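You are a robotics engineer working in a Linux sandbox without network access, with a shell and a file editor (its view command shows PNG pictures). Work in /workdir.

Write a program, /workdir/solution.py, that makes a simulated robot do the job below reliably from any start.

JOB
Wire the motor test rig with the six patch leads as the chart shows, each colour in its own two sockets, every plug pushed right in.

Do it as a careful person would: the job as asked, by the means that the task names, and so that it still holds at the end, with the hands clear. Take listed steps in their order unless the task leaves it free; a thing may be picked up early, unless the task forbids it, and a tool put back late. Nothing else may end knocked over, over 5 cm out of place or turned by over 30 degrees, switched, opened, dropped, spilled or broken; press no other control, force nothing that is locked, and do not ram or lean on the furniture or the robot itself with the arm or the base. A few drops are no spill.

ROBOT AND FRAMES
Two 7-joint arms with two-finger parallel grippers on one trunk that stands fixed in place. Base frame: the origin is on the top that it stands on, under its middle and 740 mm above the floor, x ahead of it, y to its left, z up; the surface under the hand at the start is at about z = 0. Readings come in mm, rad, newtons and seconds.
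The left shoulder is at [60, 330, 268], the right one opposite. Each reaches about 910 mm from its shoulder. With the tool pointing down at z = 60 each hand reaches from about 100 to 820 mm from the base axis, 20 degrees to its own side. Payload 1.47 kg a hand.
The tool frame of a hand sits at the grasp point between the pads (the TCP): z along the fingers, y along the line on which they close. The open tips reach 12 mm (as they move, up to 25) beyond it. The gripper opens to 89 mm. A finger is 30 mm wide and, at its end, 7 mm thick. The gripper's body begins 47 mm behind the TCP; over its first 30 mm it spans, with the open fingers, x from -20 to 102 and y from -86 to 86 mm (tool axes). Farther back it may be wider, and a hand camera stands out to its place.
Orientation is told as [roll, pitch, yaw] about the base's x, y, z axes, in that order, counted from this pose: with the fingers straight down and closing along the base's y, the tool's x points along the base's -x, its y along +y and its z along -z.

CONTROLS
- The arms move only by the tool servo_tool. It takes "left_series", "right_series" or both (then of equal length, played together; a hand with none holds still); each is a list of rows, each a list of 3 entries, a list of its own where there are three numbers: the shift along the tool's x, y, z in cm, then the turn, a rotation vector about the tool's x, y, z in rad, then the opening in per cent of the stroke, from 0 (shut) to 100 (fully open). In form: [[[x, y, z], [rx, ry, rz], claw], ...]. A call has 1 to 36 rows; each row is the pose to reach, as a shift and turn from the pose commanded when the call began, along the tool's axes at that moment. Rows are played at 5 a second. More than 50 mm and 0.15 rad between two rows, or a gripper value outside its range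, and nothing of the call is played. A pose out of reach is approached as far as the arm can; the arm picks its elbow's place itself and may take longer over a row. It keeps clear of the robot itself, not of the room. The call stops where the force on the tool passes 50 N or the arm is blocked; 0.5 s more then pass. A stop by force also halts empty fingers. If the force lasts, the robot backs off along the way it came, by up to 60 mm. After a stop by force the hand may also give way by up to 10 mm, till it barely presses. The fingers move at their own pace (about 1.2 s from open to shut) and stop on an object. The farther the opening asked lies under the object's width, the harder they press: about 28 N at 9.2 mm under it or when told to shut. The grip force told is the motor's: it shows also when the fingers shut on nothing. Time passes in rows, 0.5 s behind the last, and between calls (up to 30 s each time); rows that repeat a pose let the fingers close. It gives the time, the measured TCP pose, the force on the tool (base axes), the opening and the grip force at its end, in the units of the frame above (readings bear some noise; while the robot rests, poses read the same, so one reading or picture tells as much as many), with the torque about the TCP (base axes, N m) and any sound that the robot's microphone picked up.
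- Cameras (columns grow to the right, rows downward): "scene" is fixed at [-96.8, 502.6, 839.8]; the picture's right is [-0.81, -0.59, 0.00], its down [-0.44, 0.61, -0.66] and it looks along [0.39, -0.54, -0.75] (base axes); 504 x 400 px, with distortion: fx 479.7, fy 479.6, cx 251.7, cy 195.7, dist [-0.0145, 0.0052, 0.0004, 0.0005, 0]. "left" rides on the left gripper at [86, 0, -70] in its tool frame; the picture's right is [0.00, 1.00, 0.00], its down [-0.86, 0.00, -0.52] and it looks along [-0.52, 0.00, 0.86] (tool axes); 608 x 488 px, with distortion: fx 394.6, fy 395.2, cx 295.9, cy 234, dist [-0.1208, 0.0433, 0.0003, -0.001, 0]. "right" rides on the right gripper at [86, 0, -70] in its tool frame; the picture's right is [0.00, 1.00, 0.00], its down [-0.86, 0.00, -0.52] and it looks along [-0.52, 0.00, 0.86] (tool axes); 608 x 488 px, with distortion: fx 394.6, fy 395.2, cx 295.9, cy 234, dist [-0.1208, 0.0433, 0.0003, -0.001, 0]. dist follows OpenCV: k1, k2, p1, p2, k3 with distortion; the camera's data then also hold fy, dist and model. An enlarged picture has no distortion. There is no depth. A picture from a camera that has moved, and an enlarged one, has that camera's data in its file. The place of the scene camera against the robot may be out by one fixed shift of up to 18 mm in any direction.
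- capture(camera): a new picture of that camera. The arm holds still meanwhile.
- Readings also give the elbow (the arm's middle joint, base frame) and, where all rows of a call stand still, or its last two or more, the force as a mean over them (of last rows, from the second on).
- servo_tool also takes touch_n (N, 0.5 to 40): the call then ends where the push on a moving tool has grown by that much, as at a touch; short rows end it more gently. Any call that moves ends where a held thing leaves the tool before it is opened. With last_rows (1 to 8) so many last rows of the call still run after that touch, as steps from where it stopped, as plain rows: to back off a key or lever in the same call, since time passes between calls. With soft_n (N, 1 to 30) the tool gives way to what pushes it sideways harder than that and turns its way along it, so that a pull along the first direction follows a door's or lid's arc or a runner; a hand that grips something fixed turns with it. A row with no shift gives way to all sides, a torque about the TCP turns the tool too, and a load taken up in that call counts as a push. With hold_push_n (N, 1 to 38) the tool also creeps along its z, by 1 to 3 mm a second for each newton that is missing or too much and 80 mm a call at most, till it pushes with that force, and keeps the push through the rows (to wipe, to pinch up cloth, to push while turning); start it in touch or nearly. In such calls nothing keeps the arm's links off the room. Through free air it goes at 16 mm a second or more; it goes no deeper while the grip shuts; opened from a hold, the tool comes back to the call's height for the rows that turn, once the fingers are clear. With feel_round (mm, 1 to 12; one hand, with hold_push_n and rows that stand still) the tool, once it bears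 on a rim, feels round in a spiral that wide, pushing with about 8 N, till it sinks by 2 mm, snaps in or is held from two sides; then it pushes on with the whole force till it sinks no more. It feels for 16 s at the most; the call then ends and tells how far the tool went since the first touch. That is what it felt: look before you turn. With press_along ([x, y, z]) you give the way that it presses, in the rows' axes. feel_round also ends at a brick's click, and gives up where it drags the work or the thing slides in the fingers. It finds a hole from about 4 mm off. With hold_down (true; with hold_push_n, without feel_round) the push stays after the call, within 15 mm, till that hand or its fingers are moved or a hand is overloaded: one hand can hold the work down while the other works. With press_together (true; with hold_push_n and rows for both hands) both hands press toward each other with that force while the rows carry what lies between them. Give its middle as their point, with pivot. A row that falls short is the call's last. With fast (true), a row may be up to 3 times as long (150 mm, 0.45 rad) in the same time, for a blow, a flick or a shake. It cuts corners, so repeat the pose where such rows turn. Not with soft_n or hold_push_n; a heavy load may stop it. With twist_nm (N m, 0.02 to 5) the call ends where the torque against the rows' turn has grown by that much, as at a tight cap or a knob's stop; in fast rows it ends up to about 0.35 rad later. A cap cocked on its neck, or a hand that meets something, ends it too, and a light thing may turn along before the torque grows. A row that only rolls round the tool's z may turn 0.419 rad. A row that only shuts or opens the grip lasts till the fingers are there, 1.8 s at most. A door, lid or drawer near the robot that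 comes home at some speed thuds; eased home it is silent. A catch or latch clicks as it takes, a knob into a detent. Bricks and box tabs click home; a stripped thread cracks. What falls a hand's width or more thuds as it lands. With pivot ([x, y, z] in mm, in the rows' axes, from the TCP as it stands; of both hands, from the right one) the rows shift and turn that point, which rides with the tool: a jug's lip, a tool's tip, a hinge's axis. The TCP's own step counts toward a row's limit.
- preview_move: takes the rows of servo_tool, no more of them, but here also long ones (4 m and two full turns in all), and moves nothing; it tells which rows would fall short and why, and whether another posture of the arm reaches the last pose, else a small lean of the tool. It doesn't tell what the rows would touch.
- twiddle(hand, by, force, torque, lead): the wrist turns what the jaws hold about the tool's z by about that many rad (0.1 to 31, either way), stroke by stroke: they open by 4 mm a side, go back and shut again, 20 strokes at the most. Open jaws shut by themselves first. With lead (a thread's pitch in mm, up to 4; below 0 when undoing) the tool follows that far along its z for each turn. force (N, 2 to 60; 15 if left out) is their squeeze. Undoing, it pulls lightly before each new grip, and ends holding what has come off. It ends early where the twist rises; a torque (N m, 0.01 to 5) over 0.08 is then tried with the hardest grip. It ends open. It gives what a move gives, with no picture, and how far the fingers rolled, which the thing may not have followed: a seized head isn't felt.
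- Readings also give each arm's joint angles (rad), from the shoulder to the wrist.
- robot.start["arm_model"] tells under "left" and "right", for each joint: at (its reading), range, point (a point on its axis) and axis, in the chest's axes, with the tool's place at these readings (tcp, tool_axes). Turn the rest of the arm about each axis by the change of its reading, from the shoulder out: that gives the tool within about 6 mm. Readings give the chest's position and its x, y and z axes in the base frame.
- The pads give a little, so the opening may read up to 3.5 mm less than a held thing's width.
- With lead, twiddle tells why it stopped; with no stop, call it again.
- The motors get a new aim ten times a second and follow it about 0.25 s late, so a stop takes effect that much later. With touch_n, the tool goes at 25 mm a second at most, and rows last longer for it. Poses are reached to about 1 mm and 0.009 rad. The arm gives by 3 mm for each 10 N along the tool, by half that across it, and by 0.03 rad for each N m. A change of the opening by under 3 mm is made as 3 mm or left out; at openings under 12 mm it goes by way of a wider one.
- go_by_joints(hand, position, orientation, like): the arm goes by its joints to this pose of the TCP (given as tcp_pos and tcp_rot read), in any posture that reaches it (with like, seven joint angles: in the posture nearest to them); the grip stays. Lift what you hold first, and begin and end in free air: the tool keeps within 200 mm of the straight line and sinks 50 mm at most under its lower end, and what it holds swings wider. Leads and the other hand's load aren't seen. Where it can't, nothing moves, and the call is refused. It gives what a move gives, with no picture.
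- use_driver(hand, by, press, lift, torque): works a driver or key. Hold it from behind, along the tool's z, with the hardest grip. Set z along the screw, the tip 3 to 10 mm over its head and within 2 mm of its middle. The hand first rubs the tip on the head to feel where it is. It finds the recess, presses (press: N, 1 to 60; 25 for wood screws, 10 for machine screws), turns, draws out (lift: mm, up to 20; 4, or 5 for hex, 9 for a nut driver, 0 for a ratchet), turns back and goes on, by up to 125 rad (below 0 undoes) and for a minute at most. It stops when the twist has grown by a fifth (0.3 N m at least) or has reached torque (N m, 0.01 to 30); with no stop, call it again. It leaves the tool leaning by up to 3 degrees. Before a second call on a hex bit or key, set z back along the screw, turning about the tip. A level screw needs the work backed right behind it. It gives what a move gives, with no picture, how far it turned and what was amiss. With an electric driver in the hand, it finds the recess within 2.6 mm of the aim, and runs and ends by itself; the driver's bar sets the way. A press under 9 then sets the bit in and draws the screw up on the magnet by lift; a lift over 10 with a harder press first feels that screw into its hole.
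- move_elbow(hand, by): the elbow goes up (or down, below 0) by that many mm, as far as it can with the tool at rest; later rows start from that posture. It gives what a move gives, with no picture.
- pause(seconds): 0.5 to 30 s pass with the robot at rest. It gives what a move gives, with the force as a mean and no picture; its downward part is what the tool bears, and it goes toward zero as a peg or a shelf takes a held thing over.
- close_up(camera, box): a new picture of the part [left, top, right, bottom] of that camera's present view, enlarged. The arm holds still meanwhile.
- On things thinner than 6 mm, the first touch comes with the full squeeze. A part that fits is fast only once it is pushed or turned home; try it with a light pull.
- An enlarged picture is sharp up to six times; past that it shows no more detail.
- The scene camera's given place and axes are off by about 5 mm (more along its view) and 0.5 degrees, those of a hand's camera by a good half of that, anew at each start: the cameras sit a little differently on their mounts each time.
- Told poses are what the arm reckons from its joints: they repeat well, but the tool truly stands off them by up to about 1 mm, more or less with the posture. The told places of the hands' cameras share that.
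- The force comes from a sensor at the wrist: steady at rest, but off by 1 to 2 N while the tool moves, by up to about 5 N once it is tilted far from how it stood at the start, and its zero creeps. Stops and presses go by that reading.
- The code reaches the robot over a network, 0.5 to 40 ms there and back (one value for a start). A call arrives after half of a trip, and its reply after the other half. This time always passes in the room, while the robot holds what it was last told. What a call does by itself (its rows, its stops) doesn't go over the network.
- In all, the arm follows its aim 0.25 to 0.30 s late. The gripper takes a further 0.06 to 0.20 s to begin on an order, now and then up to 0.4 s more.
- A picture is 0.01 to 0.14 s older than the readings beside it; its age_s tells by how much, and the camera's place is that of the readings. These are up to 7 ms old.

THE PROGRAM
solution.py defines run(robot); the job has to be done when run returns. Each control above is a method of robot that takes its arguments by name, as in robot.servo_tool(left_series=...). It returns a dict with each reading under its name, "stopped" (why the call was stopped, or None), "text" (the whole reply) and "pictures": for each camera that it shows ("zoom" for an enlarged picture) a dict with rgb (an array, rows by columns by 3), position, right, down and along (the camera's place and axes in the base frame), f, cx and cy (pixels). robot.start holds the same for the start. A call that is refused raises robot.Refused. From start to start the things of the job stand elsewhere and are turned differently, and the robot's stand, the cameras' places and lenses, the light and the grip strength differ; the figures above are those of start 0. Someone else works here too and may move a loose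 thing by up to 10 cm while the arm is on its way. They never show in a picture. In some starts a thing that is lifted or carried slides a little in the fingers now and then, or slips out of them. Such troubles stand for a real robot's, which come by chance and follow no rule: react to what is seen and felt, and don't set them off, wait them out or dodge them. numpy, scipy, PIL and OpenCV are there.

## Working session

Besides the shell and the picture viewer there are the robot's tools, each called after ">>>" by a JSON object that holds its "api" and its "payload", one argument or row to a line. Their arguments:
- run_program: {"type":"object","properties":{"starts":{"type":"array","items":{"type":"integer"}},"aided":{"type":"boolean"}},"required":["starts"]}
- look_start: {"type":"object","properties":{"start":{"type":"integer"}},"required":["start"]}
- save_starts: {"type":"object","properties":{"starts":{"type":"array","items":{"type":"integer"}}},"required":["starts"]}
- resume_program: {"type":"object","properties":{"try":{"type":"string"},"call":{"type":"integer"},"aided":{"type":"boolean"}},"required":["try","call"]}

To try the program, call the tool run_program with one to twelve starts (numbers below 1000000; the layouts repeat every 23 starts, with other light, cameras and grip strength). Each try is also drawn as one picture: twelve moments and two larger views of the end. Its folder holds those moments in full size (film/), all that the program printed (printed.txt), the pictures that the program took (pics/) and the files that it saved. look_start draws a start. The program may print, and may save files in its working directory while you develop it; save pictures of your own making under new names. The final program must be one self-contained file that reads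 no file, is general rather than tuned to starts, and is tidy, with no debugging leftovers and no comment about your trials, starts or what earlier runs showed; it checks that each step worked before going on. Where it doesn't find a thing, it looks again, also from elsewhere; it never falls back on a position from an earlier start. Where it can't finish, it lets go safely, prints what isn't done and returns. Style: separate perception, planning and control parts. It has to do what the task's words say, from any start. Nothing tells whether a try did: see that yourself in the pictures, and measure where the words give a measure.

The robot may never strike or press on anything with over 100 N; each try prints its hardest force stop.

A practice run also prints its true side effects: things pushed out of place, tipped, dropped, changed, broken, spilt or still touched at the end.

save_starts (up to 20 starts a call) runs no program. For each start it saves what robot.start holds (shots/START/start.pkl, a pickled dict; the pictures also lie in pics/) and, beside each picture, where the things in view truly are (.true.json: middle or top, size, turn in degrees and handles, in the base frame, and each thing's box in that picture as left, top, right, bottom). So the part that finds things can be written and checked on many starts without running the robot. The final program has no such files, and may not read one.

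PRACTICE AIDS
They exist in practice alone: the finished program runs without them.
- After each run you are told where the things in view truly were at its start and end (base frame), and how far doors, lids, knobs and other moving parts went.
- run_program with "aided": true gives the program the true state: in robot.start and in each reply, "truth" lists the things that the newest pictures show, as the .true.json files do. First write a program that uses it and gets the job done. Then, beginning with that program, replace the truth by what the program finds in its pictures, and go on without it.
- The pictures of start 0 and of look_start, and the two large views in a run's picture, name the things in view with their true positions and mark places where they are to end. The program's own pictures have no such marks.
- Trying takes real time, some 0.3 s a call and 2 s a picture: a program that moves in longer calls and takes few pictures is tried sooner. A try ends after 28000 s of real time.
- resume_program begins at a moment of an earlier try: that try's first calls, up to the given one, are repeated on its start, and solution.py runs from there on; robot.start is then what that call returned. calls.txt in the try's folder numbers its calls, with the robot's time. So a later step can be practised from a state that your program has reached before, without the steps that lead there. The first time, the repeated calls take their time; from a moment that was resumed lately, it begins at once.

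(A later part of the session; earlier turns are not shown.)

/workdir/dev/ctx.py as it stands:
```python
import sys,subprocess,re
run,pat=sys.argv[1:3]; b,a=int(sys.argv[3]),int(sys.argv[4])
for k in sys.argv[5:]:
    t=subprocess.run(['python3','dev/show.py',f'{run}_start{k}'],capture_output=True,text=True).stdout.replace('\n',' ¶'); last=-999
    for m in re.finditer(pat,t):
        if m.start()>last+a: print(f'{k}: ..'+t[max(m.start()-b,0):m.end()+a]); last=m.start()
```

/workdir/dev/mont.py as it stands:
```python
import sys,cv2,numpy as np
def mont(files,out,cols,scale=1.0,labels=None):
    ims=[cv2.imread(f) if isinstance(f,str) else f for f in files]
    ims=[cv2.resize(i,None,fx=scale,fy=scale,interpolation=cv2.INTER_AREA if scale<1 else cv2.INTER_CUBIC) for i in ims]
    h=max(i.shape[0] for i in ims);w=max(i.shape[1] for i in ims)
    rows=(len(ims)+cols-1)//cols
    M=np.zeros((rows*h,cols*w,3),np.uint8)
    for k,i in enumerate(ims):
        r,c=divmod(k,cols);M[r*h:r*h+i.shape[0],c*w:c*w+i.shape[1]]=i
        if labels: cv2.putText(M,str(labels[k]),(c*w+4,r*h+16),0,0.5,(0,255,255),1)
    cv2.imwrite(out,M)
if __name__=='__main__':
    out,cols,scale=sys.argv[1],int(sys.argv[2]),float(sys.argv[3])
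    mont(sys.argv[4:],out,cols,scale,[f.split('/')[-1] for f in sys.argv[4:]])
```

```bash
cd /workdir; cat src/m_lookout.py src/e_zhang.py src/h_moves.py
```

```text
# ======================================================================
# Control: looking for the plugs, and measuring them
# ======================================================================

class Lookout:
    """Knows where the loose plugs were last seen, and which lead lay across which."""

    def __init__(self, cell):
        self.cell = cell
        spots = cell.rig.to_base(lifted(grid(np.arange(-320, 390, 40), np.arange(-500, 500, 40)), 0))
        spots = lifted(spots, cell.rig.height(spots))
        self.spots = spots[[cell.room.is_open_ground(spot + 400 * UP, spot + 5 * UP) for spot in spots]]
        racks = cell.rig.to_base(lifted(grid(np.linspace(-120, 120, 5), [-304, 304]), RACK_Z))
        self.hints = {colour: racks for colour in COLOURS}
        self.plugs = {colour: [] for colour in COLOURS}
        self.crossings, self.phantoms = set(), []

    def urgency(self, seated, reach):
        """For each spot, how far it is from where a plug that is still missing should be; inf if none can be there."""
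        distances = np.full(len(self.spots), np.inf)
        for colour, partners in seated.items():
            known = partners + [plug for plug in self.plugs[colour] if plug.score > SURE_SCORE]
            if len(known) < 2:
                here = cKDTree(self.hints[colour][:, :2]).query(self.spots[:, :2])[0]
                if known:
                    here[np.linalg.norm((self.spots - known[0].origin)[:, :2], axis=1) > LEAD_LENGTH + 10] = np.inf
                distances = np.minimum(distances, here)
        return np.where(distances < reach, distances, np.inf)

    def candidates(self, view, colours):
        """The plugs that a view seems to show, but for those that a closer look has not borne out."""
        return [(colour, plug) for colour, plug in find_plugs(view, self.cell.room, colours)
                if plug.score > (0.48 if colour in GREYS else 0.35)
                and not any(c == colour and np.linalg.norm((place - plug.middle)[:2]) < 10 for c, place in self.phantoms)]

    def note(self, view, seated):
        """Adds what a view shows to what is known."""
        for colour, plug in self.candidates(view, list(seated)):
            if all(13 < np.linalg.norm((plug.middle - partner.middle)[:2]) < 235 for partner in seated[colour]):
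                plugs = sorted(self.plugs[colour] + [plug], key=lambda p: -p.score)
                self.plugs[colour] = [p for i, p in enumerate(plugs)
                                      if all(np.linalg.norm((p.middle - q.middle)[:2]) > 13 for q in plugs[:i])][:3]
        self.crossings |= crossing_leads(view, self.cell.room, list(seated))

    def search(self, seated, reach):
        """Looks for the loose plugs of some colours within `reach` of where they should be.

        `seated` lists for each of these colours its plug that is home, if any."""
        arms, unseen = self.cell.arms, np.ones(len(self.spots), bool)
        for colour in seated:
            self.forget(colour)
        while np.isfinite(urgency := np.where(unseen, self.urgency(seated, reach), np.inf)).any():
            first = urgency.argmin()
            group = (np.linalg.norm(self.spots - self.spots[first], axis=1) < 300) & (urgency < urgency[first] + 95)
            unseen[first] = False
            try:
                hand = self.cell.aim_camera(self.spots[group], 380.0)
            except Setback:
                continue
            pose, eye = arms.poses[hand][None], arms.camera(hand).position
            shown = in_picture(pose, self.spots)[0] & ~self.cell.room.robot_hides(hand, arms.joints[hand][None], eye[None], self.spots)[0]
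            unseen[first] = shown[first]
            unseen &= shown | (np.linalg.norm(self.spots - self.spots[first], axis=1) > 45)
            while np.isfinite(urgency := np.where(unseen & shown, self.urgency(seated, reach), np.inf)).any():
                first = urgency.argmin()
                near = (np.linalg.norm(self.spots - self.spots[first], axis=1) < 110) & (urgency < urgency[first] + 95)
                view = arms.enlarged(hand, self.spots[near].mean(0), 112.0)
                self.note(view, seated)
                unseen &= ~(shown & view.contains(view.project(self.spots), 50))
                unseen[first] = False
        for colour, partners in seated.items():
            plugs = self.plugs[colour]
            self.plugs[colour] = [p for p in plugs if np.linalg.norm(p.origin - plugs[0].origin) < 235][:2 - len(partners)]
            if plugs:
                self.hints[colour] = np.array([plug.middle for plug in self.plugs[colour]])
        debug("search", " | ".join(c + "".join(" (%d,%d,%d)%.2f" % (*self.cell.rig.to_local(p.origin), p.score) for p in self.plugs[c]) for c in seated), [a + ">" + b for a, b in self.crossings if a in seated])

    def forget(self, colour):
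        self.plugs[colour] = []
        self.crossings = {pair for pair in self.crossings if colour not in pair}

    def close_views(self, place, count):
        """Enlarged views of a place: one from above, the others from different sides."""
        views = []
        for _ in range(count):
            try:
                views.append(self.cell.arms.enlarged(self.cell.aim_camera(place, 210.0, unlike=views), place, 48.0))
            except Setback:
                if len(views) < 2:
                    raise
        return views

    def measure(self, colour, rough):
        """The exact pose of a plug that was seen, and the leads round it."""
        views = self.close_views(rough.middle, 3)
        salient, possible = zip(*(lead_maps(view, view.px_per_mm(rough.middle)) for view in views))
        middle = triangulate(views, [maps[colour] for maps in salient], rough.middle)
        middles = np.vstack([middle, middle + 3 * np.eye(3), middle - 3 * np.eye(3), rough.middle])
        plug = fit_plug(views, [maps[colour] for maps in possible], middles, 10)
        debug("measure", colour, plug=plug, views=views, rig=self.cell.rig)
        if plug.score < 0.3:
            self.phantoms.append((colour, rough.middle))
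        return settled(plug, self.cell.rig), Clutter(views, self.cell.rig, plug.middle, colour, plug)

    def measure_standing(self, colour, socket, count=3):
        """The exact pose of the plug in a socket, with a low score if there is none; and the leads round it."""
        middle = socket + 14 * UP
        views = self.close_views(middle, count)
        possible = [lead_maps(view, view.px_per_mm(middle))[1][colour] for view in views]
        plug = StandingPlugFitter(views, possible, middle).fit(socket)
        debug("standing", colour, plug=plug, views=views, rig=self.cell.rig)
        return plug, Clutter(views, self.cell.rig, middle, colour, plug)

    def measure_hanging(self, colour, holder, anchor, hang, aside):
        """The plug and the cable that hang from a point of a tool, as they are once that has turned them before the
        other hand's camera. That looks from its own side, or `aside` rad from there."""
        cell, arms, hand = self.cell, self.cell.arms, other_hand(holder)
        top = carried(arms.poses[holder], anchor[None])[0]
        near = top - (hang - 25) * UP
        toward = unit(level(heading(near - arms.kinematics[hand].shoulder) + aside) - 0.6 * UP)
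        cell.go_to_best(hand, *look_choices(cell.room, hand, near + grid([-40, 40], [-40, 40], [-45, 45]), 310.0, toward))
        turns = plan_turns(cell.room, holder, arms.poses[holder], top)
        if turns is None:
            raise Setback(f"the {holder} hand can't turn the lead")
        shots = []
        for pose in turns:
            arms.reach_through(holder, [pose])
            arms.wait(1.0)
            shots.append((arms.enlarged(hand, near, 105.0), arms.poses[holder]))
        views = [view.moved(*motion(pose, arms.poses[holder])) for view, pose in shots]
        plug, cable = find_hanging(views, colour, carried(arms.poses[holder], anchor[None])[0], hang)
        debug("hanging", colour, (plug.middle - top).round(), plug=plug, views=views, rig=cell.rig, dump=(colour, [(v.position, v.axes) for v in views], carried(arms.poses[holder], anchor[None])[0]))
        if plug.score < 0.42:
            raise Setback(f"no plug is to be seen on the hanging {colour} lead")
        return plug, cable

    def others(self, plug):
        """The loose plugs but for one."""
        return [p for plugs in self.plugs.values() for p in plugs
                if p.score > SURE_SCORE and np.linalg.norm((p.middle - plug.middle)[:2]) > 8]

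# ======================================================================
# Perception: the plug at the lower end of a hanging lead
# ======================================================================

HANG = 165.0


def moved_parts(views):
    """For each of four views from one place: where it differs from most of the others."""
    logs = [log_colours(cv2.GaussianBlur(view.rgb, (0, 0), 1.0)) for view in views]
    masks = []
    for log in logs:
        changes = [log - other for other in logs if other is not log]
        changes = [np.minimum(np.abs(change), np.abs(change - np.median(change, (0, 1)))).max(-1) for change in changes]
        masks.append(sigmoid((np.median(changes, 0) - 0.05) / 0.012).astype(np.float32))
    return masks


def find_hanging(views, colour, anchor, hang):
    """The plug that hangs about `hang` mm below `anchor`, and points of its cable.

    The views are of a camera that stood still while the lead was moved, each placed as if it were the other way round."""
    near = anchor - hang * UP
    scales = [view.px_per_mm(near) for view in views]
    possible = [lead_maps(view, scale)[1][colour] for view, scale in zip(views, scales)]
    masks = [moved * maybe for moved, maybe in zip(moved_parts(views), possible)]
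    points = near + grid(*[np.arange(-85, 86, 2.5)] * 2, np.arange(-45, min(70, hang - 45), 2.5))
    merit = np.ones(len(points))
    for view, mask, scale in zip(views, masks, scales):
        inside, around = (cv2.GaussianBlur(mask, (0, 0), radius * scale) for radius in (4.0, 20.0))
        merit *= sample(np.maximum(inside - around, 0), view.project(points)) + 0.08
    plugs = []
    while len(plugs) < 4 and not any(plug.score > 0.6 for plug in plugs):
        middle = points[merit.argmax()]
        merit[np.linalg.norm(points - middle, axis=1) < 10] = 0
        plugs.append(fit_plug(views, possible, np.vstack([middle, middle + 3 * np.eye(3), middle - 3 * np.eye(3)]), 10))
    plug = max(plugs, key=lambda p: p.evidence)
    return plug, hanging_cable(views, masks, plug, anchor)


def hanging_cable(views, masks, plug, anchor):
    """Points of the cable from a hanging plug's boot on, traced through what the masks show."""
    ways = np.array([unit(way) for way in grid(*[np.arange(-3, 4)] * 3) if np.abs(way).max() == 3])
    blurred = [cv2.GaussianBlur(mask, (0, 0), 1.2 * view.px_per_mm(plug.origin)) for view, mask in zip(views, masks)]
    trails, headings, merits = plug.boot_end[None, None], plug.boot[None], np.zeros(1)
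    for _ in range(22):
        ahead = trails[:, -1:] + 5.0 * ways
        shown = np.mean([sample(image, view.project(ahead)) for view, image in zip(views, blurred)], 0)
        toward = unit(anchor - trails[:, -1]) @ ways.T
        totals = merits[:, None] + shown ** 2 - 1.0 * (1 - headings @ ways.T) ** 2 + 0.1 * toward
        totals -= 3.0 * (segment_distance(ahead, plug.top, plug.tip) < BODY_RADIUS + 3)
        trail, way = np.unravel_index(np.argsort(-totals.ravel())[:40], totals.shape)
        trails = np.concatenate([trails[trail], ahead[trail, way][:, None]], 1)
        headings, merits = ways[way], totals[trail, way]
    return np.vstack([trails[0], np.linspace(trails[0, -1], anchor, 8)[1:]])


# ======================================================================
# Planning: moves through free air, and where to look from
# ======================================================================

SIGHT = unit(CAMERA_AXES @ [0.0, -0.22, 1.0])
JOINT_WEIGHTS = np.array([1.0, 1.0, 1.0, 1.0, 0.8, 0.8, 0.6])
SAFE_MARGIN = 20.0


def travel_cost(start, goals):
    change = np.abs(goals - start) * JOINT_WEIGHTS
    return change.max(-1) + 0.15 * change.sum(-1)


def tightness(margin):
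    """A cost that grows as a clearance shrinks."""
    return np.where(margin > 0, (np.maximum(45 - margin, 0) / 22) ** 2, np.inf)


def posture_costs(room, hand, joints):
    """The cost of going through free air to each posture."""
    return (0.6 * travel_cost(room.joints[hand], joints) + tightness(room.arm_margin(hand, joints, True))
            + room.refusal_costs(hand, joints))


def free_path(room, hand, goal, rng):
    """Postures that lead to the goal by straight joint moves, or None."""
    start = room.joints[hand]
    at_start, at_goal = room.arm_margin(hand, np.array([start, goal]), True) - 3

    def is_free(joints):
        need = np.minimum(np.clip(min(at_start, at_goal), 8.0, SAFE_MARGIN),
                          np.minimum(at_start + 40 * np.maximum(np.abs(joints - start).max(1) - 0.3, 0),
                                     at_goal + 40 * np.maximum(np.abs(joints - goal).max(1) - 0.3, 0)))
        return room.arm_margin(hand, joints, True) > need

    def clear(a, b):
        a, b = (x.copy() for x in np.broadcast_arrays(np.atleast_2d(a), np.atleast_2d(b)))
        good = np.ones(len(a), bool)
        for shares in (np.arange(1, 4) / 4, np.arange(1, 16, 2) / 16, np.r_[2:32:8, 6:32:8, 1:32:2] / 32):
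            if good.any():
                between = a[good, None] + shares[:, None] * (b - a)[good, None]
                good[good] = is_free(between.reshape(-1, 7)).reshape(-1, len(shares)).all(1)
        return good

    if clear(start, goal)[0]:
        return [goal]
    for attempt in range(1, 5):
        shares, spreads = rng.uniform(0, 1, (500, 1)) ** attempt, rng.uniform(0.1, 0.9, (500, 1))
        vias = start + shares * (goal - start) + spreads * rng.normal(size=(500, 7))
        vias = vias[room.arm_margin(hand, vias, True) > SAFE_MARGIN + 10]
        vias = vias[np.argsort(travel_cost(start, vias) + travel_cost(vias, goal))[:160 * attempt]]
        from_start, to_goal = clear(start, vias), clear(vias, goal)
        if (from_start & to_goal).any():
            return [vias[from_start & to_goal][0], goal]
        for first in vias[from_start][:25]:
            seconds = vias[to_goal][:25]
            linked = clear(first, seconds) if len(seconds) else np.zeros(0, bool)
            if linked.any():
                return [first, seconds[linked][0], goal]
    return None


def in_picture(poses, points):
    """For each pose, which points the hand camera shows clear of the open fingers."""
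    local = (points - carried(poses, CAMERA_PLACE[None])) @ (frames_of(poses) @ CAMERA_AXES)
    x, y = (local[..., i] / np.maximum(local[..., 2], 1.0) for i in range(2))
    return (np.abs(x) < 0.74) & (y > -0.58) & (y < 0.11)


def look_choices(room, hand, points, distance, toward=-UP, unlike=()):
    """Postures for a look at some points along about `toward`, with their costs; `unlike` lists earlier views."""
    points = np.atleast_2d(points)
    angles = grid([-0.4, 0.0, 0.4], np.arange(-1.05, 1.8, 0.35), np.arange(12) * np.pi / 6)
    poses = pose_with(CAMERA_PLACE + distance * SIGHT, points.mean(0), angles)
    sights = frames_of(poses) @ SIGHT
    costs = 5.0 * np.arccos(np.clip(sights @ toward, -1, 1)) ** 2 + 12.0 * (1 - in_picture(poses, points).mean(1))
    for earlier in unlike:
        before = unit(points.mean(0) - earlier.position)
        costs += 14.0 * np.maximum(0.5 - np.arccos(np.clip(sights @ before, -1, 1)), 0)
    best = np.argsort(costs)[:60]
    joints, numbers = room.kinematics[hand].postures(poses[best], room.joints[hand])
    numbers = best[numbers]
    if len(joints) == 0:
        return joints, np.zeros(0)
    hidden = room.robot_hides(hand, joints, carried(poses[numbers], CAMERA_PLACE[None])[:, 0], points)
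    return joints, costs[numbers] + 12.0 * hidden.mean(1) + posture_costs(room, hand, joints)


def side_look_choices(room, hand, held, pose):
    """Postures for a look at the plug that the other hand holds at a pose, about along the line on which it closes."""
    plug, closing = held.carried_to(pose), frames_of(pose)[:, 1]
    options = [look_choices(room, hand, [plug.tip, plug.tip - 10 * plug.pin], distance, unit(side * closing - 0.45 * UP))
               for distance in (260.0, 380.0) for side in (1, -1)]
    return np.vstack([joints for joints, _ in options]), np.concatenate([costs for _, costs in options])


def parking_choices(room, hand):
    """Upright postures that leave the bench to the other arm, with their costs."""
    arm = room.kinematics[hand]
    bearings = np.sign(arm.shoulder[1]) * arm.sense * np.array([0.0, 0.3, 0.6, 0.9])
    joints = np.array([[bearing, -0.45, 0.0, 1.5, 0.0, 1.9, 0.0] for bearing in bearings])
    joints[:, 6] = np.clip(room.joints[hand][6], -2.0, 2.0)
    return joints, 0.5 * (0.9 - np.abs(bearings)) + tightness(room.arm_margin(hand, joints, True))


def cleared_for(room, hand):
    """The room as it will be once the other arm is parked."""
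    other = other_hand(hand)
    joints, costs = parking_choices(room.with_posture(hand, parking_choices(room, hand)[0][-1]), other)
    return room.with_posture(other, joints[costs.argmin()])
```

```bash
cd /workdir; cat dev/dbg.py dev/show.py dev/ten.py dev/ed.py dev/mk.sh dev/main.py dev/lim.py; cat dev/rec.py
```

```text
import pickle,glob,time,sys,os
sys.path.insert(0,'/workdir/dev')
from mont import mont
for _f in sorted(glob.glob('/workdir/src/*.py')): exec(compile(open(_f).read(),_f,'exec'))
np.set_printoptions(precision=2,suppress=True,linewidth=200)
def draw_plug(view,plug,im=None,col=(0,255,0)):
    im=view.rgb[...,::-1].copy() if im is None else im
    _,uv,n,l,parts=PlugFitter.outline(PlugFitter.__new__(PlugFitter),view,plug.origin[None],plug.frame[None],1.0)
    for p,w in zip(uv[0],l[0]):
        if w>0: cv2.circle(im,(int(round(p[0])),int(round(p[1]))),1,col,-1)
    return im
def load_run(d):
    """The recorder's log with the pixels put back (lazily)."""
    log=pickle.load(open(d+'/log.pkl','rb')); files=sorted((f for f in glob.glob(d+'/pics/*.png') if not f.split('/')[-1].startswith('000_')),key=lambda f:int(f.split('/')[-1].split('_')[0]))
    k=0
    for name,kw,o in log:
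        if isinstance(o,str): continue
        for c,p in o['pictures'].items():
            if name=='start': p['file']=f'{d}/pics/000_{c}.png'
            elif k<len(files): p['file']=files[k]; k+=1
    return log
def pic(entry):
    p=dict(list(entry[2]['pictures'].values())[0]); p['rgb']=cv2.imread(p['file'])[...,::-1].copy(); return p
def run_views(d):
    """Calibrated views of a recorded run: rig, {log index: View}, log."""
    log=load_run(d); K={h:Kinematics(log[0][2],h) for h in HANDS}; q={}; at={}
    for i,e in enumerate(log):
        if isinstance(e[2],str): continue
        for h in HANDS:
            if h+'_joint angles' in e[2]: q[h]=np.array(e[2][h+'_joint angles'])
        if e[0] in('capture','close_up') and e[1]['camera'] in HANDS: at[i]=(e[1]['camera'],q[e[1]['camera']])
    if not os.path.exists(d+'/cal2.pkl'):
        place=pickle.load(open(d+'/cal.pkl','rb'))[0]; rig=Rig(*place); looks=[]
        for i,(h,j) in at.items():
            if log[i][0]=='capture':
                p=pic(log[i]); seen=sight_sockets(View(p),rig)
                if len(seen)>=5: looks.append((h,j,p,seen))
        rig,cal,mis=calibrate(looks,rig,K); pickle.dump((rig.place,{h:c.errors for h,c in cal.items()}),open(d+'/cal2.pkl','wb')); print(d,rig.place,round(mis,2),len(looks))
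    place,err=pickle.load(open(d+'/cal2.pkl','rb')); cal={h:Calibration(K[h],err[h]) for h in HANDS}
    def view(i): v=cal[at[i][0]].view(pic(log[i]),at[i][1]); v.hand,v.joints=at[i]; return v
    return Rig(*place),view,log
def run_room(d):
    rig,view,log=run_views(d); K={h:Kinematics(log[0][2],h) for h in HANDS}; room=Room(rig,K,{h:np.array(log[0][2][h+'_joint angles']) for h in HANDS})
    marks=pickle.load(open(d+'/cal.pkl','rb'))[2]
    room.chart=locate_chart(view([m for m in marks if m[1]=='chart'][0][0]),rig)[0]
    return room,view,log,marks
def tcentre(p): return p.origin+4*p.boot+5*p.pin
import types
sys.modules['sol']=types.ModuleType('sol'); sys.modules['sol'].__dict__.update(globals())
def debug(*a,**k): pass
def plain_room(xy,d='/workdir/runs/029_start12'):
    st=pickle.load(open(d+'/log.pkl','rb'))[0][2]; K={h:Kinematics(st,h) for h in HANDS}
    room=Room(Rig(xy[0],xy[1],0),K,{h:np.array(st[h+'_joint angles']) for h in HANDS})
    room.chart=Chart(room.rig.to_base([147.,0,0]),0)
    for h in HANDS:
        j,c=parking_choices(room,h); room.joints[h]=j[c.argmin()]
    return room
LAYOUTS=[(330,-15),(330,-65),(330,-115),(280,-115),(280,-165),(330,-215),(280,-265),(330,-315)]
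WIRING={'red':('+12 V','IN'),'black':('0 V','GROUND'),'white':('PULSE','SPEED'),'yellow':('POWER','OUT'),'blue':('OUT A','PLUS'),'green':('OUT B','MINUS')}
def fake_job(xy):
    room=plain_room(xy); cell=Cell.__new__(Cell); cell.room=room; cell.parked=set(HANDS); cell.rng=np.random.default_rng(0)
    cell.arms=types.SimpleNamespace(kinematics=room.kinematics,joints=room.joints)
    j=Job.__new__(Job); j.cell=cell; j.arms=cell.arms; j.wiring=WIRING; j.lookout=Lookout(cell); j.seated={}; j.standing={}; j.failed_grasps=[]; j.failed_landings=[]; j.tries=dict.fromkeys(COLOURS,0)
    return j
class _U(pickle.Unpickler):
    def persistent_load(s,p): return None
def undump(f): return _U(open(f,'rb')).load()
import sys,re,os
d='/workdir/runs/'+sys.argv[1]; f=d+'/dbg.txt' if os.path.exists(d+'/dbg.txt') else d+'/printed.txt'
lo=int(sys.argv[2]) if len(sys.argv)>2 else 0; hi=int(sys.argv[3]) if len(sys.argv)>3 else 10**9
n=t=0;out=''
for l in open(f):
    l=l.rstrip(); m=re.match(r'\[(\d+) (\d+)s\] (.*)',l)
    if m: n=int(m[1]); t=m[2]; l=m[3]
    if not lo<=n<=hi or re.match(r' *push|drift|\.|swing|$',l): continue
    l=re.sub(r'(?<![\d.])(-?\d{2,})\.\d*',r'\1',l); l=re.sub(r'\[ +','[',re.sub(' +',' ',l)).replace(' ]',']').replace(' score ',' s').replace(' tilt ',' t').replace(' boot ',' b').replace(' at ',' ')
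    k=l.split()[0]
    if k in('inspect','nearer','hanging'): l=re.sub(r'(\d\.\d)\d',r'\1',re.sub(r'(d\d+) \[.*?\]',r'\1',l)[:-5])+l[-5:]
    if k in('lift','catch'): l=re.sub(r'(\.\d)\d',r'\1',re.sub(r'\[.*?\]','',l,count=1))
    if k=='grasps': l='g'+(re.findall(r'[\d.]+',l.split(']')[0])+['-'])[0]
    if k=='depth': l='dep '+l.split()[1]
    if k=='shut': l='sh '+l.split()[1]
    if k=='search': l=re.sub(r'\((-?\d+),(-?\d+),-?\d+\)0',r'\1,\2 ',l).replace("'",'')
    out+=(f'\n{n}/{t}s ' if k in('search','hanging','standing','measure','calib','Setback:','END','Traceback') else '; ')+l[:260]
print(out)
from dbg import *
import re,sys
for d in sorted(glob.glob('/workdir/runs/%s_start*'%sys.argv[1])):
    log=pickle.load(open(d+'/log.pkl','rb')); L=open(d+'/dbg.txt').read().split('\n'); des=None
    for k,l in enumerate(L):
        m=re.match(r'\[(\d+) \d+s\] (\w+) (.*)',l)
        if not m: continue
        i=int(m[1])
        if m[2]=='descent': des=(i,m[3])
        if m[2]=='stood' and des:
            hand='left' if 'left_series' in log[i][1] else 'right'; o=other_hand(hand)
            F=lambda j,h=o: np.array(log[j][2][h+'_ft_force'])
            two=[j for j in range(des[0],i) if 'left_series' in log[j][1] and 'right_series' in log[j][1]]
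            pr=next((x.split('press')[1] for x in L[k:k+4] if '] press' in x),'')
            print(d[-7:],i,des[1][:4],'stood',m[3],'press',pr,'| hover',F(two[-1])-F(i+2),'in',F(i)-F(i+2),'open',F(i+1)-F(i+2),'own',F(i,hand)-F(i+2,hand)); des=None
def sub(f,a,b,n=1):
    f='/workdir/src/'+f; s=open(f).read(); assert s.count(a)>=1,(f,a); open(f,'w').write(s.replace(a,b) if n==0 else s.replace(a,b,n))
def cut(f,a,b,new=''):
    f='/workdir/src/'+f; s=open(f).read(); i=s.index(a); j=s.index(b,i) if b else len(s); open(f,'w').write(s[:i]+new+s[j:])
#!/bin/bash
cd /workdir; cat src/*.py dev/rec.py "$@" > solution.py; python3 -m py_compile solution.py && echo built
import traceback, sys, types, io, os
_sol=sys.modules['sol']=types.ModuleType('sol')
for _k,_v in list(globals().items()):
    if isinstance(_v,type) and _v.__module__==Plug.__module__ and _v is not Plug: _v.__module__='sol'; setattr(_sol,_k,_v)
Plug.__module__='sol'; _sol.Plug=Plug
class _P(pickle.Pickler):
    def persistent_id(s,o): return 'robot' if isinstance(o,(Recorder,View)) else None
def _dump(name,obj):
    try:
        with open(f'{name}{len(_R[0].log)-1:04d}.pkl','wb') as f: _P(f).dump(obj)
    except Exception as e: print('dump failed',e)
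_R=[None]; _n=[0]; _out=open('dbg.txt','w')
def print(*a,**k): _out.write(' '.join(map(str,a))+'\n'); _out.flush()
def debug(*a, plug=None, views=(), rig=None, dump=None):
    r=_R[0]; extra=''
    if dump is not None: _dump(a[0],dump)
    if plug is None and len(views):
        _n[0]+=1; cv2.imwrite(f'd{_n[0]:03d}_{a[0]}.jpg',cv2.resize(views[0].rgb[...,::-1],(400,320),interpolation=cv2.INTER_AREA)); extra=f'd{_n[0]:03d}'
    if plug is not None:
        _n[0]+=1; ims=[]
        for v in views:
            im=v.rgb[...,::-1].copy(); _,uv,n,l,parts=PlugFitter.outline(PlugFitter.__new__(PlugFitter),v,plug.origin[None],plug.frame[None],1.0)
            for p,w in zip(uv[0],l[0]):
                if w>0: cv2.circle(im,(int(round(p[0])),int(round(p[1]))),2,(0,255,0),-1)
            ims.append(cv2.resize(im,(400,320),interpolation=cv2.INTER_AREA))
        cv2.imwrite(f'd{_n[0]:03d}_{a[0]}.jpg',np.hstack(ims))
        extra=f"d{_n[0]:03d} at {rig.to_local(plug.origin).round(1)} tilt {np.degrees(plug.tilt):.0f} boot {np.degrees(np.arcsin(plug.boot[2])):.0f} score {plug.score:.2f}"
    print(f"[{len(r.log)-1} {r.clock():.0f}s]",*[np.round(x,2) if isinstance(x,np.ndarray) else x for x in a],extra)
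Recorder.clock=lambda s: next(e[2]['clock'] for e in s.log[::-1] if not isinstance(e[2],str) and 'clock' in e[2])
_enl=Arms.enlarged
def _e(s,*a): s.last_view=_enl(s,*a); return s.last_view
Arms.enlarged=_e
def _timed(name):
    f=globals()[name]
    def g(*a,**k):
        _dump(name,a); t=time.process_time(); o=f(*a,**k); t=time.process_time()-t
        if t>6: debug('slow',name,round(t))
        return o
    globals()[name]=g
for _k in ('plan_catch','plan_descent','plan_lift','plan_finish') [:3]: _timed(_k)
_st=Job.step
def _s(s): return _st(s) if _R[0].clock()<LIMIT else False
Job.step=_s
def run(robot):
    r=_R[0]=Recorder(robot); job=None; t0=time.time()
    try:
        job=set_up(r)
        pickle.dump((job.cell.rig.place,{h:c.errors for h,c in job.arms.calibrations.items()}),open('cal2.pkl','wb'))
        job.wire(); job.finish()
    except BaseException: print(traceback.format_exc()[-900:])
    S=job.seats.values() if job else []
    end=f'END {sum(s.home for s in S)} checked {sum(s.checked for s in S)} sim {round(r.clock())} real {round(time.time()-t0)} cpu {round(time.process_time())}'
    print(end); sys.stdout.write(end+'\n'); r.save()
LIMIT=2600

import pickle, time
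np.set_printoptions(precision=3, suppress=True, linewidth=200)
class Recorder:
    """Logs every call without the pixels."""
    def __init__(s, robot):
        s.robot, s.start, s.Refused, s.log = robot, robot.start, robot.Refused, []
        s.note('start', {}, robot.start)
    def note(s, name, kw, o):
        e = {k: v for k, v in o.items() if k not in ('pictures',)}
        e['pictures'] = {c: {k: v for k, v in p.items() if k != 'rgb'} for c, p in o.get('pictures', {}).items()}
        s.log.append((name, kw, e)); s.last = o
    def save(s): pickle.dump(s.log, open('log.pkl', 'wb'))
    def __getattr__(s, name):
        def call(**kw):
            try: o = getattr(s.robot, name)(**kw)
            except s.Refused as r:
                print('REFUSED', name, r); s.log.append((name, kw, str(r))); raise
            s.note(name, kw, o)
            if name == 'go_by_joints':
                d = np.abs(np.array(o[kw['hand'] + '_joint angles']) - kw['like']).max()
                if d > 0.2: print('swing off by', round(d, 2), np.array(kw['like']), np.array(o[kw['hand'] + '_joint angles']))
            return o
        return call
```

```bash
cd /workdir; python3 dev/ctx.py 037 'no way to take the hanging' 3 0 31 46 36 25 | cut -c1-230 | head -90
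```

```text
31: ..k: no way to take the hanging
31: ..k: no way to take the hanging
31: ..k: no way to take the hanging
31: ..k: no way to take the hanging
31: ..k: no way to take the hanging
46: ..k: no way to take the hanging
46: ..k: no way to take the hanging
46: ..k: no way to take the hanging
46: ..k: no way to take the hanging
46: ..k: no way to take the hanging
46: ..k: no way to take the hanging
46: ..k: no way to take the hanging
36: ..k: no way to take the hanging
25: ..k: no way to take the hanging
```

```bash
cd /workdir; for s in 31 46; do echo == $s; python3 dev/show.py 037_start$s | grep -B2 -A0 'no way to take the hanging' | cut -c1-200 | head -24; done; ls runs/037_start31/*.pkl | head -40 | xargs -n1 basename | tr '\n' ' '
```

```text
== 31
91/156s measure red d002 [27 336 27] t80 b-6 s0.76; g2.26; lift red left plug 2.9 ; sh 12
114/194s hanging red [36 1. -89] d004 t28 b28 s0.66
114/194s Setback: no way to take the hanging red plug
132/225s hanging red [-31 -22 -89] d005 t28 b27 s0.66
132/225s Setback: no way to take the hanging red plug
151/260s hanging red [36 2. -90] d006 t28 b28 s0.69
151/260s Setback: no way to take the hanging red plug
170/294s hanging red [-31 -24 -88] d007 t27 b27 s0.60
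170/294s Setback: no way to take the hanging red plug
190/328s hanging red [37 1. -90] d008 t28 b28 s0.70
190/328s Setback: no way to take the hanging red plug
== 46
567/884s measure black d022 [-19 264 25] t92 b1 s0.72; g2.6; lift black left plug 3.3 ; sh 12
592/926s hanging black [-9. 22 -112] d024 t16 b11 s0.62
592/926s Setback: no way to take the hanging black plug
610/959s hanging black [21 -11 -112] d025 t14 b10 s0.57
610/959s Setback: no way to take the hanging black plug
630/1002s hanging black [-9. 21 -115] d026 t14 b11 s0.62
630/1002s Setback: no way to take the hanging black plug
649/1036s hanging black [21 -10 -112] d027 t14 b9 s0.54
649/1036s Setback: no way to take the hanging black plug
669/1080s hanging black [-9. 19 -113] d028 t14 b11 s0.53
669/1080s Setback: no way to take the hanging black plug
--
1166/1898s hanging black [7. -35 -149] d058 t90 b71 s0.59; catch 0.5  slant 20 [-0.9 -0. -0.3]; nearer [0.3 -0.7 0.3] 2 d059 t91 b70 s0.56; sh 11
1198/1965s hanging black [5. 13 -122] d060 t15 b14 s0.63
1198/1965s Setback: no way to take the hanging black plug
1219/2004s hanging black [13 -3. -122] d061 t17 b15 s0.65
1219/2004s Setback: no way to take the hanging black plug
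cal2.pkl hanging0114.pkl hanging0132.pkl hanging0151.pkl hanging0170.pkl hanging0190.pkl hanging0254.pkl hanging0286.pkl hanging0413.pkl hanging0445.pkl hanging0564.pkl hanging0695.pkl hanging0743.pkl hanging0888.pkl hanging1020.pkl inspect0332.pkl inspect0496.pkl inspect0619.pkl inspect0816.pkl inspect0945.pkl inspect1075.pkl log.pkl plan_catch0114.pkl plan_catch0132.pkl plan_catch0151.pkl plan_catch0170.pkl plan_catch0190.pkl plan_catch0254.pkl plan_catch0286.pkl plan_catch0413.pkl plan_catch0445.pkl plan_catch0564.pkl plan_catch0695.pkl plan_catch0743.pkl plan_catch0888.pkl plan_catch1020.pkl plan_descent0297.pkl plan_descent0455.pkl plan_descent0576.pkl plan_descent0755.pkl 
```

```bash
cd /workdir; cat src/i_grasp.py
```

```text
# ======================================================================
# Planning: how to take hold of a plug or a cable
# ======================================================================
# A plug is held by the upper half of its body, with the fingers slanting by up to 62 degrees to the pin.
# So one that lies flat can be picked up and then stood in a socket without a change of grip.

OPENING, AIR_OPENING, CABLE_OPENING = 18.0, 25.0, 12.5
FINGER_END, PAD_INSET = 24.8, 1.0
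SLANTS = np.radians([0, 20, 35, 45, 55, 62])
HAND_POINTS = hand_points(OPENING)
PLUG_SPHERES = np.array([(0, 0, z, BODY_RADIUS) for z in (-13, -8, -3, 2, 7)] + [(0, 0, z, 2) for z in (12, 18, 24)])
BOOT_SPHERES = np.array([(7, 0, 0, 3.1), (10, 0, 0, 2.85), (13, 0, 0, 2.6), (16, 0, 0, 2.35)])


def finger_gaps(points, radii, inner, opening):
    """How far spheres, in the tool's axes, are from the room that the fingers sweep between two openings."""
    x, y, z = np.abs(points[..., 0]), np.abs(points[..., 1]), points[..., 2]
    gaps = [corner_distance(x - x1, np.maximum(inner / 2 - y, y - y1), z - z1) for _, x1, _, y1, _, z1 in hand_boxes(opening)[:2]]
    return (np.minimum(*gaps) - radii).min(-1)


def furniture_costs(room, poses, opening=OPENING):
    """The cost of the hand's nearness to the furniture; the fingertips may come down on a surface."""
    points = carried(poses, hand_points(opening))
    tips = hand_points(opening)[:, 2] > 15
    beside = room.furniture_distance(points[:, tips] + 3 * UP).min(1) - 2.2
    rest = np.minimum(room.furniture_distance(points[:, ~tips]), room.stand_distance(points[:, ~tips]) - 8).min(1)
    return np.where((beside > 0) & (rest > 3.5), np.clip(1 - rest / 12, 0, 1) ** 2, np.inf)


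def cramp_costs(room, poses):
    """The cost of the wrist's being so near a shoulder that neither arm can well get there."""
    wrists = carried(poses, Kinematics.TOOL_SPHERES[:1])
    shoulders = np.array([arm.shoulder for arm in room.kinematics.values()])
    return 0.4 * tightness(np.linalg.norm(wrists - shoulders, axis=-1).min(1) - 222)


def plug_costs(poses, others):
    """The cost of the hand's coming down on or near other plugs."""
    if not others:
        return np.zeros(len(poses))
    points = carried(poses, HAND_POINTS)
    places = np.vstack([[p.top + 3 * p.pin, p.origin + 5 * p.pin, p.tip - 6 * p.pin - 3 * UP] for p in others])
    across, nearest = cKDTree(places[:, :2]).query(points[..., :2])
    gaps = np.hypot(across, np.maximum(points[..., 2] - places[nearest, 2], 0)).min(1) - BODY_RADIUS
    return 4.0 * np.clip(1 - gaps / 7, 0, 1.5) ** 2


def clutter_costs(clutter, rig, poses, inner, opening):
    """The cost of leads under the fingers, or between them and what they are to close on."""
    ys = np.arange(inner, opening / 2 + FINGER_THICKNESS + 0.6, 1.7)
    faces = np.vstack([grid(np.linspace(-15, 15, 16), ys, [FINGER_END]), grid([-15, 15], ys, FINGER_END - np.arange(2, 16, 2)),
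                       grid(np.linspace(-8, 8, 7), opening / 2 + np.array([10, 13]), [FINGER_END - 9])])
    faces = np.vstack([faces, faces * [1, -1, 1]])
    points = carried(poses, faces)
    telling = (points[..., 2] < rig.height(points) + 4.5) | (np.abs(faces[:, 1]) < opening / 2)
    under, near = (np.clip((clutter.heights(points, margin) - points[..., 2]) / 2, 0, 1) for margin in (0, 2.5))
    return ((0.05 * under + 0.006 * near) * (1 + 3 * telling)).sum(1)


def rolled_down(plug):
    """A lying plug as it will be once a finger has come down on its slanting boot; and the angle that it rolls."""
    side = unit(np.cross(UP, plug.pin))
    side *= np.sign(side @ plug.boot)
    angle = heading(side @ plug.frame)
    if abs(plug.pin[2]) > 0.5 or plug.boot[2] < 0 or abs(angle) > np.radians(58):
        return plug, 0.0
    return Plug(plug.origin - 1.0 * abs(angle) * side, plug.frame @ turn(angle * UP), plug.score), abs(angle)


def sphere_centres(plug, table):
    return table[:, :3] @ plug.frame.T + plug.origin


def in_tool(poses, points):
    """Points in the tool's axes at each pose."""
    return (points - poses[:, None, :3]) @ frames_of(poses)


def body_grasps(plug, spins, opening):
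    """Poses of the tool for holding a plug such that it can be set in a socket; for each, the length along which the
    pads bear, their gap from the boot as they shut, and a cost."""
    slant, spin, depth, across = grid(SLANTS, spins, [-5, -3.4, -1.5, 0.5, 3], [-4, 0, 2.5, 4.5, 7]).T
    y = level(spin) @ plug.frame.T
    u = np.cross(y, plug.pin)
    cos, sin = np.cos(slant)[:, None], np.sin(slant)[:, None]
    frames = np.stack([cos * u - sin * plug.pin, y, sin * u + cos * plug.pin], -1)
    poses = pose_of(plug.origin + depth[:, None] * plug.pin - across[:, None] * frames[:, :, 0] - FINGER_END * frames[:, :, 2], frames)
    axis = in_tool(poses, plug.origin + np.arange(BODY_TOP + 1.125, BODY_FOOT - 1, 0.25)[:, None] * plug.pin)
    contact = 0.25 * ((np.abs(axis[..., 0]) < FINGER_HALF_WIDTH - 0.8) & (axis[..., 2] < FINGER_END - PAD_INSET)).sum(1)
    overhang = depth + (across + FINGER_HALF_WIDTH) * np.sin(slant) - BODY_FOOT
    boot_gap = finger_gaps(in_tool(poses, sphere_centres(plug, BOOT_SPHERES)), BOOT_SPHERES[:, 3], 2 * BODY_RADIUS, opening)
    costs = 0.1 * np.maximum(overhang - 2, 0) ** 2 + 0.3 * slant ** 2
    good = (contact > 6.5) & (overhang < 6.5) & (boot_gap > -1.3)
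    return poses[good], contact[good], boot_gap[good], costs[good]


def plug_grasps(room, plug, clutter, others):
    """Poses of the tool for taking a plug from above, with their costs."""
    level_spin = heading(np.cross(UP, plug.pin) @ plug.frame) if plug.tilt > 0.5 else 0.0
    poses, contact, boot_gap, costs = body_grasps(plug, level_spin + np.radians(np.r_[0:360:15, -7, 7, 173, 187]), OPENING)
    boot_way, body_way = (np.min([finger_gaps(in_tool(poses, sphere_centres(plug, table) - rise * UP), table[:, 3], OPENING, OPENING)
                                  for rise in range(3, 34, 5)], 0) for table in (BOOT_SPHERES, PLUG_SPHERES))
    costs += (np.maximum(12 - contact, 0) / 3.5) ** 2 + 0.15 * np.maximum(1.0 - boot_gap, 0) + 0.2 * np.maximum(3.0 - body_way, 0)
    good = (boot_way > -0.5) & (body_way > 1.2) & (frames_of(poses)[:, 2, 2] < -0.45)
    poses, costs = poses[good], costs[good]
    if len(poses):
        costs += furniture_costs(room, poses) + cramp_costs(room, poses)
    poses, costs = poses[np.isfinite(costs)], costs[np.isfinite(costs)]
    if len(poses):
        costs += plug_costs(poses, others)
    if len(poses) and clutter:
        costs += clutter_costs(clutter, room.rig, poses, BODY_RADIUS + 1.5, OPENING)
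    return varied_best(poses, costs, 14 if plug.tilt > 0.5 else 36)


def hanging_grasps(plug, cable):
    """Poses of the tool for taking a plug that hangs by its cable, coming in along the fingers; with their costs."""
    poses, contact, boot_gap, costs = body_grasps(plug, np.radians(np.arange(0, 360, 15)), AIR_OPENING)
    costs += (np.maximum(15 - contact, 0) / 4.5) ** 2 + 0.5 * np.maximum(2.5 - boot_gap, 0)
    points = in_tool(poses, cable[1:])
    x, y, z = points[..., 0], np.abs(points[..., 1]), points[..., 2]
    shutting = finger_gaps(points, CABLE_RADIUS, 2 * BODY_RADIUS, AIR_OPENING)
    sweeping = np.min([corner_distance(np.maximum(x0 - x, x - x1), np.maximum(y0 - y, y - y1), z - z1)
                       for x0, x1, y0, y1, _, z1 in hand_boxes(AIR_OPENING) if y1 > 0], 0) - CABLE_RADIUS
    wanted = 3.0 + 0.08 * np.linalg.norm(cable[1:] - plug.origin, axis=1)
    costs += 0.25 * np.maximum(3 - shutting, 0) + 2.5 * (np.maximum(1 - sweeping / wanted, 0) ** 2).max(1)
    upward = np.maximum(frames_of(poses)[:, 2, 2] + 0.2, 0)
    return varied_best(poses, costs + 4.0 * upward ** 2, 24)


def pinch_places(clutter, colour, plug):
    """The likeliest places on and near a plug by which its lead can merely be lifted: (point, heading, width, cost)."""
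    places = [(plug.boot_end + 2 * plug.boot, heading(plug.boot), 2 * CABLE_RADIUS, 4.0 + 3.0 * (plug.score < SURE_SCORE))]
    if plug.score > SURE_SCORE:
        ways = heading(plug.pin) + np.pi / 4 * np.arange(4 if abs(plug.pin[2]) > 0.8 else 1)
        places += [(plug.origin - 9 * plug.pin, way, 2 * BODY_RADIUS, 2.0) for way in ways]
        if plug.pin[2] > -0.5:
            places += [(plug.tip - 8 * plug.pin, way, 2 * PIN_RADIUS, 3.5) for way in ways]
    points = clutter.points[colour]
    points = points[segment_distance(points, plug.top, plug.tip) > 17]
    for point in points[np.unique(np.round(points[:, :2] / 5), axis=0, return_index=True)[1]]:
        near = points[np.linalg.norm((points - point)[:, :2], axis=1) < 7]
        if len(near) > 12:
            _, spreads, axes = np.linalg.svd((near - near.mean(0))[:, :2], full_matrices=False)
            cost = 4.5 + np.linalg.norm(near.mean(0) - plug.boot_end) / 25 + 3 * spreads[1] / spreads[0]
            places.append((near.mean(0), heading(axes[0]), 2 * CABLE_RADIUS, cost))
    kept = []
    for place in sorted(places, key=lambda place: place[3]):
        if place[2] != 2 * CABLE_RADIUS or all(np.linalg.norm(place[0] - other[0]) > 5 for other in kept):
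            kept.append(place)
    return kept[:14]


def pinch_opening(width):
    return OPENING if width > BODY_RADIUS else CABLE_OPENING


def pinches(room, clutter, plug, others, place, way, width):
    """Poses of the tool for pinching a lead at a place where it runs along the heading `way`, with their costs."""
    opening = pinch_opening(width)
    flip, turned, pitch, roll, along, aside = grid([0, np.pi], [0, 0.35, -0.35], [0, -0.35, 0.35, -0.6, 0.6, -0.9, 0.9],
                                                   [0, 0.25, -0.25, 0.45, -0.45], [-12, -10, -5, 0, 5, 10, 12], [0, 1, -1]).T
    poses = np.c_[np.zeros((len(flip), 3)), roll, pitch, way + flip + turned]
    points = np.c_[along, aside * ((opening - width) / 2 - 1.7), 0 * along + FINGER_END]
    poses[:, :3] = place - np.einsum("nij,nj->ni", frames_of(poses), points + [0, 0, -(width / 2 + 3)])
    tips = carried(poses, hand_points(opening)[hand_points(opening)[:, 2] > 15])
    poses = raised(poses, np.maximum((room.rig.height(tips, 1.0) - tips[..., 2]).max(1), 0))
    x, y, z = in_tool(poses, place[None])[:, 0].T
    thick = np.vstack([BOOT_SPHERES[:3], PLUG_SPHERES[:5]]) if width < BODY_RADIUS else BOOT_SPHERES
    gaps = np.min([finger_gaps(in_tool(poses, sphere_centres(plug, thick) - rise * UP), thick[:, 3], inner, opening)
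                   for rise, inner in ((0, width + 3), (5, opening), (12, opening), (20, opening))], 0)
    costs = (np.maximum(3 - FINGER_END + z, 0) / 4 + 2 * pitch ** 2 + 6 * roll ** 2 + width / 3 * np.abs(np.sin(turned))
             + 0.4 * np.maximum(2 - gaps, 0) + 0.25 * np.abs(y))
    good = (FINGER_END - z > 1.0) & (np.abs(x) < 12.5) & (np.abs(y) < (opening - width) / 2 - 1.2) & (gaps > -0.5)
    poses, costs = poses[good], costs[good]
    if len(poses):
        costs += furniture_costs(room, poses, opening) + cramp_costs(room, poses)
    poses, costs = poses[np.isfinite(costs)], costs[np.isfinite(costs)]
    if len(poses):
        costs += plug_costs(poses, others) + 0.5 * clutter_costs(clutter, room.rig, poses, opening / 2, opening)
    return varied_best(poses, costs, 24)


def varied_best(poses, costs, count):
    """The cheapest poses, leaving out those that are much like a cheaper one."""
    frames, kept = frames_of(poses) if len(poses) else [], []
    for k in np.argsort(costs):
        like = [j for j in kept if np.linalg.norm(frames[j] - frames[k]) < min(0.15 + 0.05 * len(kept), 0.7)
                and np.linalg.norm(poses[j, :3] - poses[k, :3]) < 20]
        if not like and np.isfinite(costs[k]) and len(kept) < count:
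            kept.append(k)
    return poses[kept], costs[kept]
```

```bash
cd /workdir; python3 dev/mont.py view/a.png 1 0.8 runs/037_start31/d004_hanging.jpg runs/037_start46/d024_hanging.jpg runs/037_start46/d060_hanging.jpg
```

```text
(no output)
```

View /workdir/view/a.png

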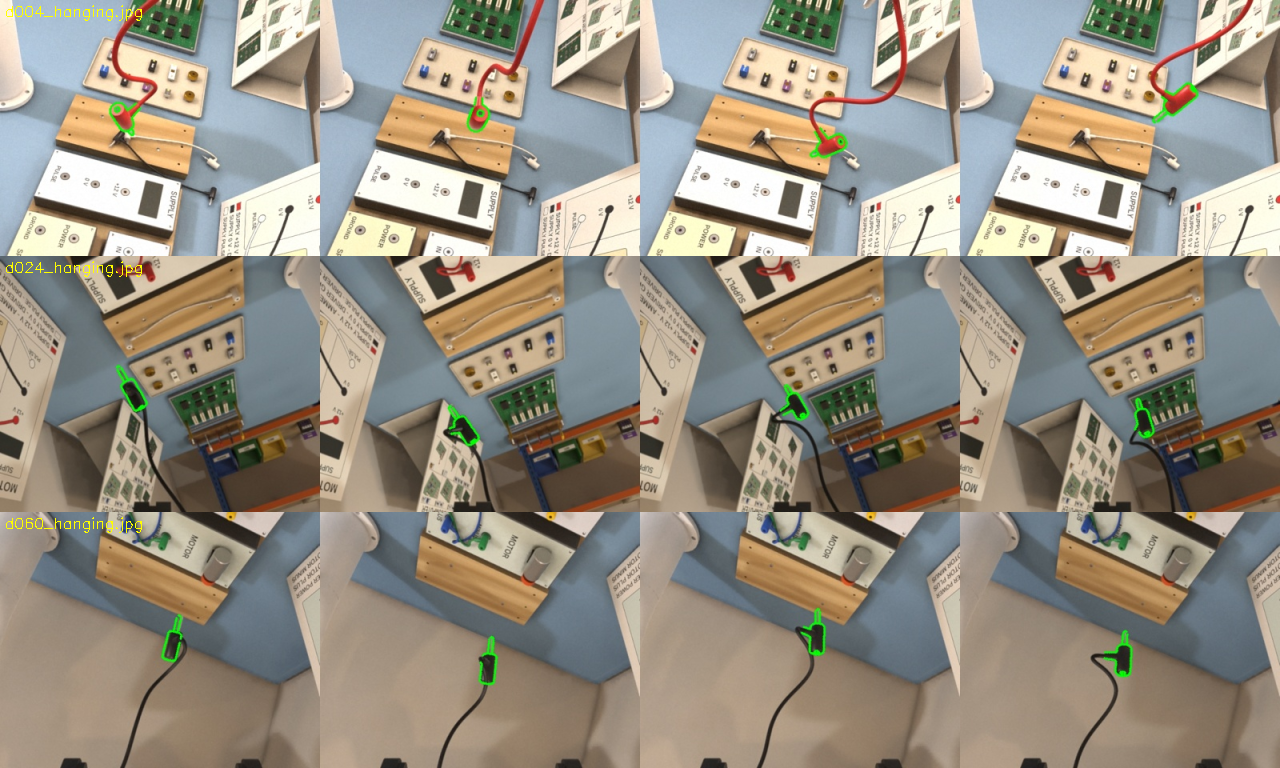

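```bash
cd /workdir; python3 dev/show.py 037_start46 670 1330 | cut -c1-260
```

```text
686/1129s search black -62,288 .67 27,351 .67 | white -105,303 .78 105,304 .76 [black>white, white>black]
695/1146s measure white d029 [104 304 29] t0 b0 s0.72; g0.; lift white left plug 0.3 ; sh 11
718/1185s hanging white [-6. 25 -148] d031 t108 b-25 s0.37
718/1185s Setback: no plug is to be seen on the hanging white lead
736/1224s hanging white [-8. -17 -145] d032 t92 b69 s0.32
736/1224s Setback: no plug is to be seen on the hanging white lead
756/1266s hanging white [-5. 20 -157] d033 t81 b81 s0.65; catch 0.7  slant 20 [-0.9 0. -0.3]; nearer [-0.0 -1.3 -0.3] 1 d034 t80 b80 s0.48; sh 11; descent 1.5 16 1; dep 2.3; feel 12 [-0.87 1.49] [-0.6 -3.2 -0.4]; stood 12; IN white SPEED; press -4.7
789/1328s Setback: there is no plug in SPEED
808/1353s hanging white [-0. 0. -145] d035 t86 b6 s0.63; catch 1.3  slant 20 [-0.9 0. -0.3]; nearer [0.1 -0.1 -0.4] 1 d036 t86 b6 s0.59; sh 12; descent 1.3 12 1; dep 7.1; stood 10; IN white SPEED; press 0.3; SEATED SPEED 9; inspect 1.0 [5.0 1.2] d037 t10 b-10 
893/1473s search black -111,279 .70 22,349 .67 []
902/1483s measure black d038 [-111 280 27] t75 b-10 s0.73; g-
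911/1494s measure black d039 [21 349 25] t87 b48 s0.68; g-; lift black left pinch 3.6 
916/1509s Setback: something stops the fingers 12 mm too high
926/1523s search black -113,277 .71 9,339 .55 []
935/1533s measure black d041 [17 338 26] t81 b45 s0.68; g-
944/1544s measure black d042 [-113 278 27] t74 b-10 s0.71; g-; lift black left pinch 3.4 
947/1559s Setback: something stops the fingers 12 mm too high
957/1572s search black -114,276 .73 13,329 .71 []
966/1582s measure black d044 [-115 277 27] t74 b-10 s0.73; g-
975/1594s measure black d045 [12 330 25] t82 b47 s0.67; g-; lift black left pinch 3.6 
979/1609s Setback: something stops the fingers 12 mm too high
989/1623s search black -116,276 .71 7,318 .64 []
998/1633s measure black d047 [-116 276 27] t74 b-10 s0.73; g-
1007/1645s measure black d048 [6.4 318 25] t83 b49 s0.68; g-; lift black left pinch 3.4 
1007/1645s Setback: something stops the fingers 12 mm too high
1018/1672s search black -120,273 .71 -2,310 .58 []
1027/1682s measure black d049 [-120 274 27] t74 b-10 s0.74; g-
1036/1694s measure black d050 [-2.3 310 26] t83 b52 s0.64; g-; lift black left pinch 3.6 
1036/1694s Setback: something stops the fingers 12 mm too high
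1047/1721s search black -125,273 .73 -10,301 .67 []
1056/1731s measure black d051 [-124 273 27] t74 b-10 s0.76; g-
1065/1742s measure black d052 [-11 301 26] t83 b53 s0.67; g-; lift black left pinch 3.8 ; sh 0.0
1070/1759s Setback: the fingers shut to 0.0 mm
1079/1768s search black -140,271 .77 -36,278 .72 []
1088/1780s measure black d053 [-136 272 24] t83 b-4 s0.73; g-
1097/1792s measure black d054 [-36 277 24] t91 b48 s0.67; g-; lift black left pinch 3.8 ; sh 0.0
1102/1807s Setback: the fingers shut to 0.0 mm
1111/1816s search black -177,296 .71 -54,269 .68 []; REFUSED go_by_joints it found no way there; nothing moved; REFUSED go_by_joints it found no way there; nothing moved; REFUSED go_by_joints it found no way there; nothing moved; REFUSED go_by_joints it found 
1135/1840s measure black d055 [-177 296 6.7] t76 b-2 s0.69; g-
1144/1851s measure black d056 [-55 270 26] t85 b63 s0.72; g-; lift black left pinch 3.8 ; sh 12
1166/1898s hanging black [7. -35 -149] d058 t90 b71 s0.59; catch 0.5  slant 20 [-0.9 -0. -0.3]; nearer [0.3 -0.7 0.3] 2 d059 t91 b70 s0.56; sh 11
1198/1965s hanging black [5. 13 -122] d060 t15 b14 s0.63
1198/1965s Setback: no way to take the hanging black plug
1219/2004s hanging black [13 -3. -122] d061 t17 b15 s0.65
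1219/2004s Setback: no way to take the hanging black plug
1239/2038s hanging black [-5. 13 -122] d062 t16 b14 s0.63; slow plan_catch 10; catch 3.8  slant 62 [0.4 0. 0.8]; nearer [-0.0 2.6 0.6] 1 d063 t16 b15 s0.75; sh 11; descent 4.2 12 2; dep 7.1; stood 8.9; IN black 0 V; press 0.0; SEATED 0 V 11; inspect 1.7 [0.7 -
```

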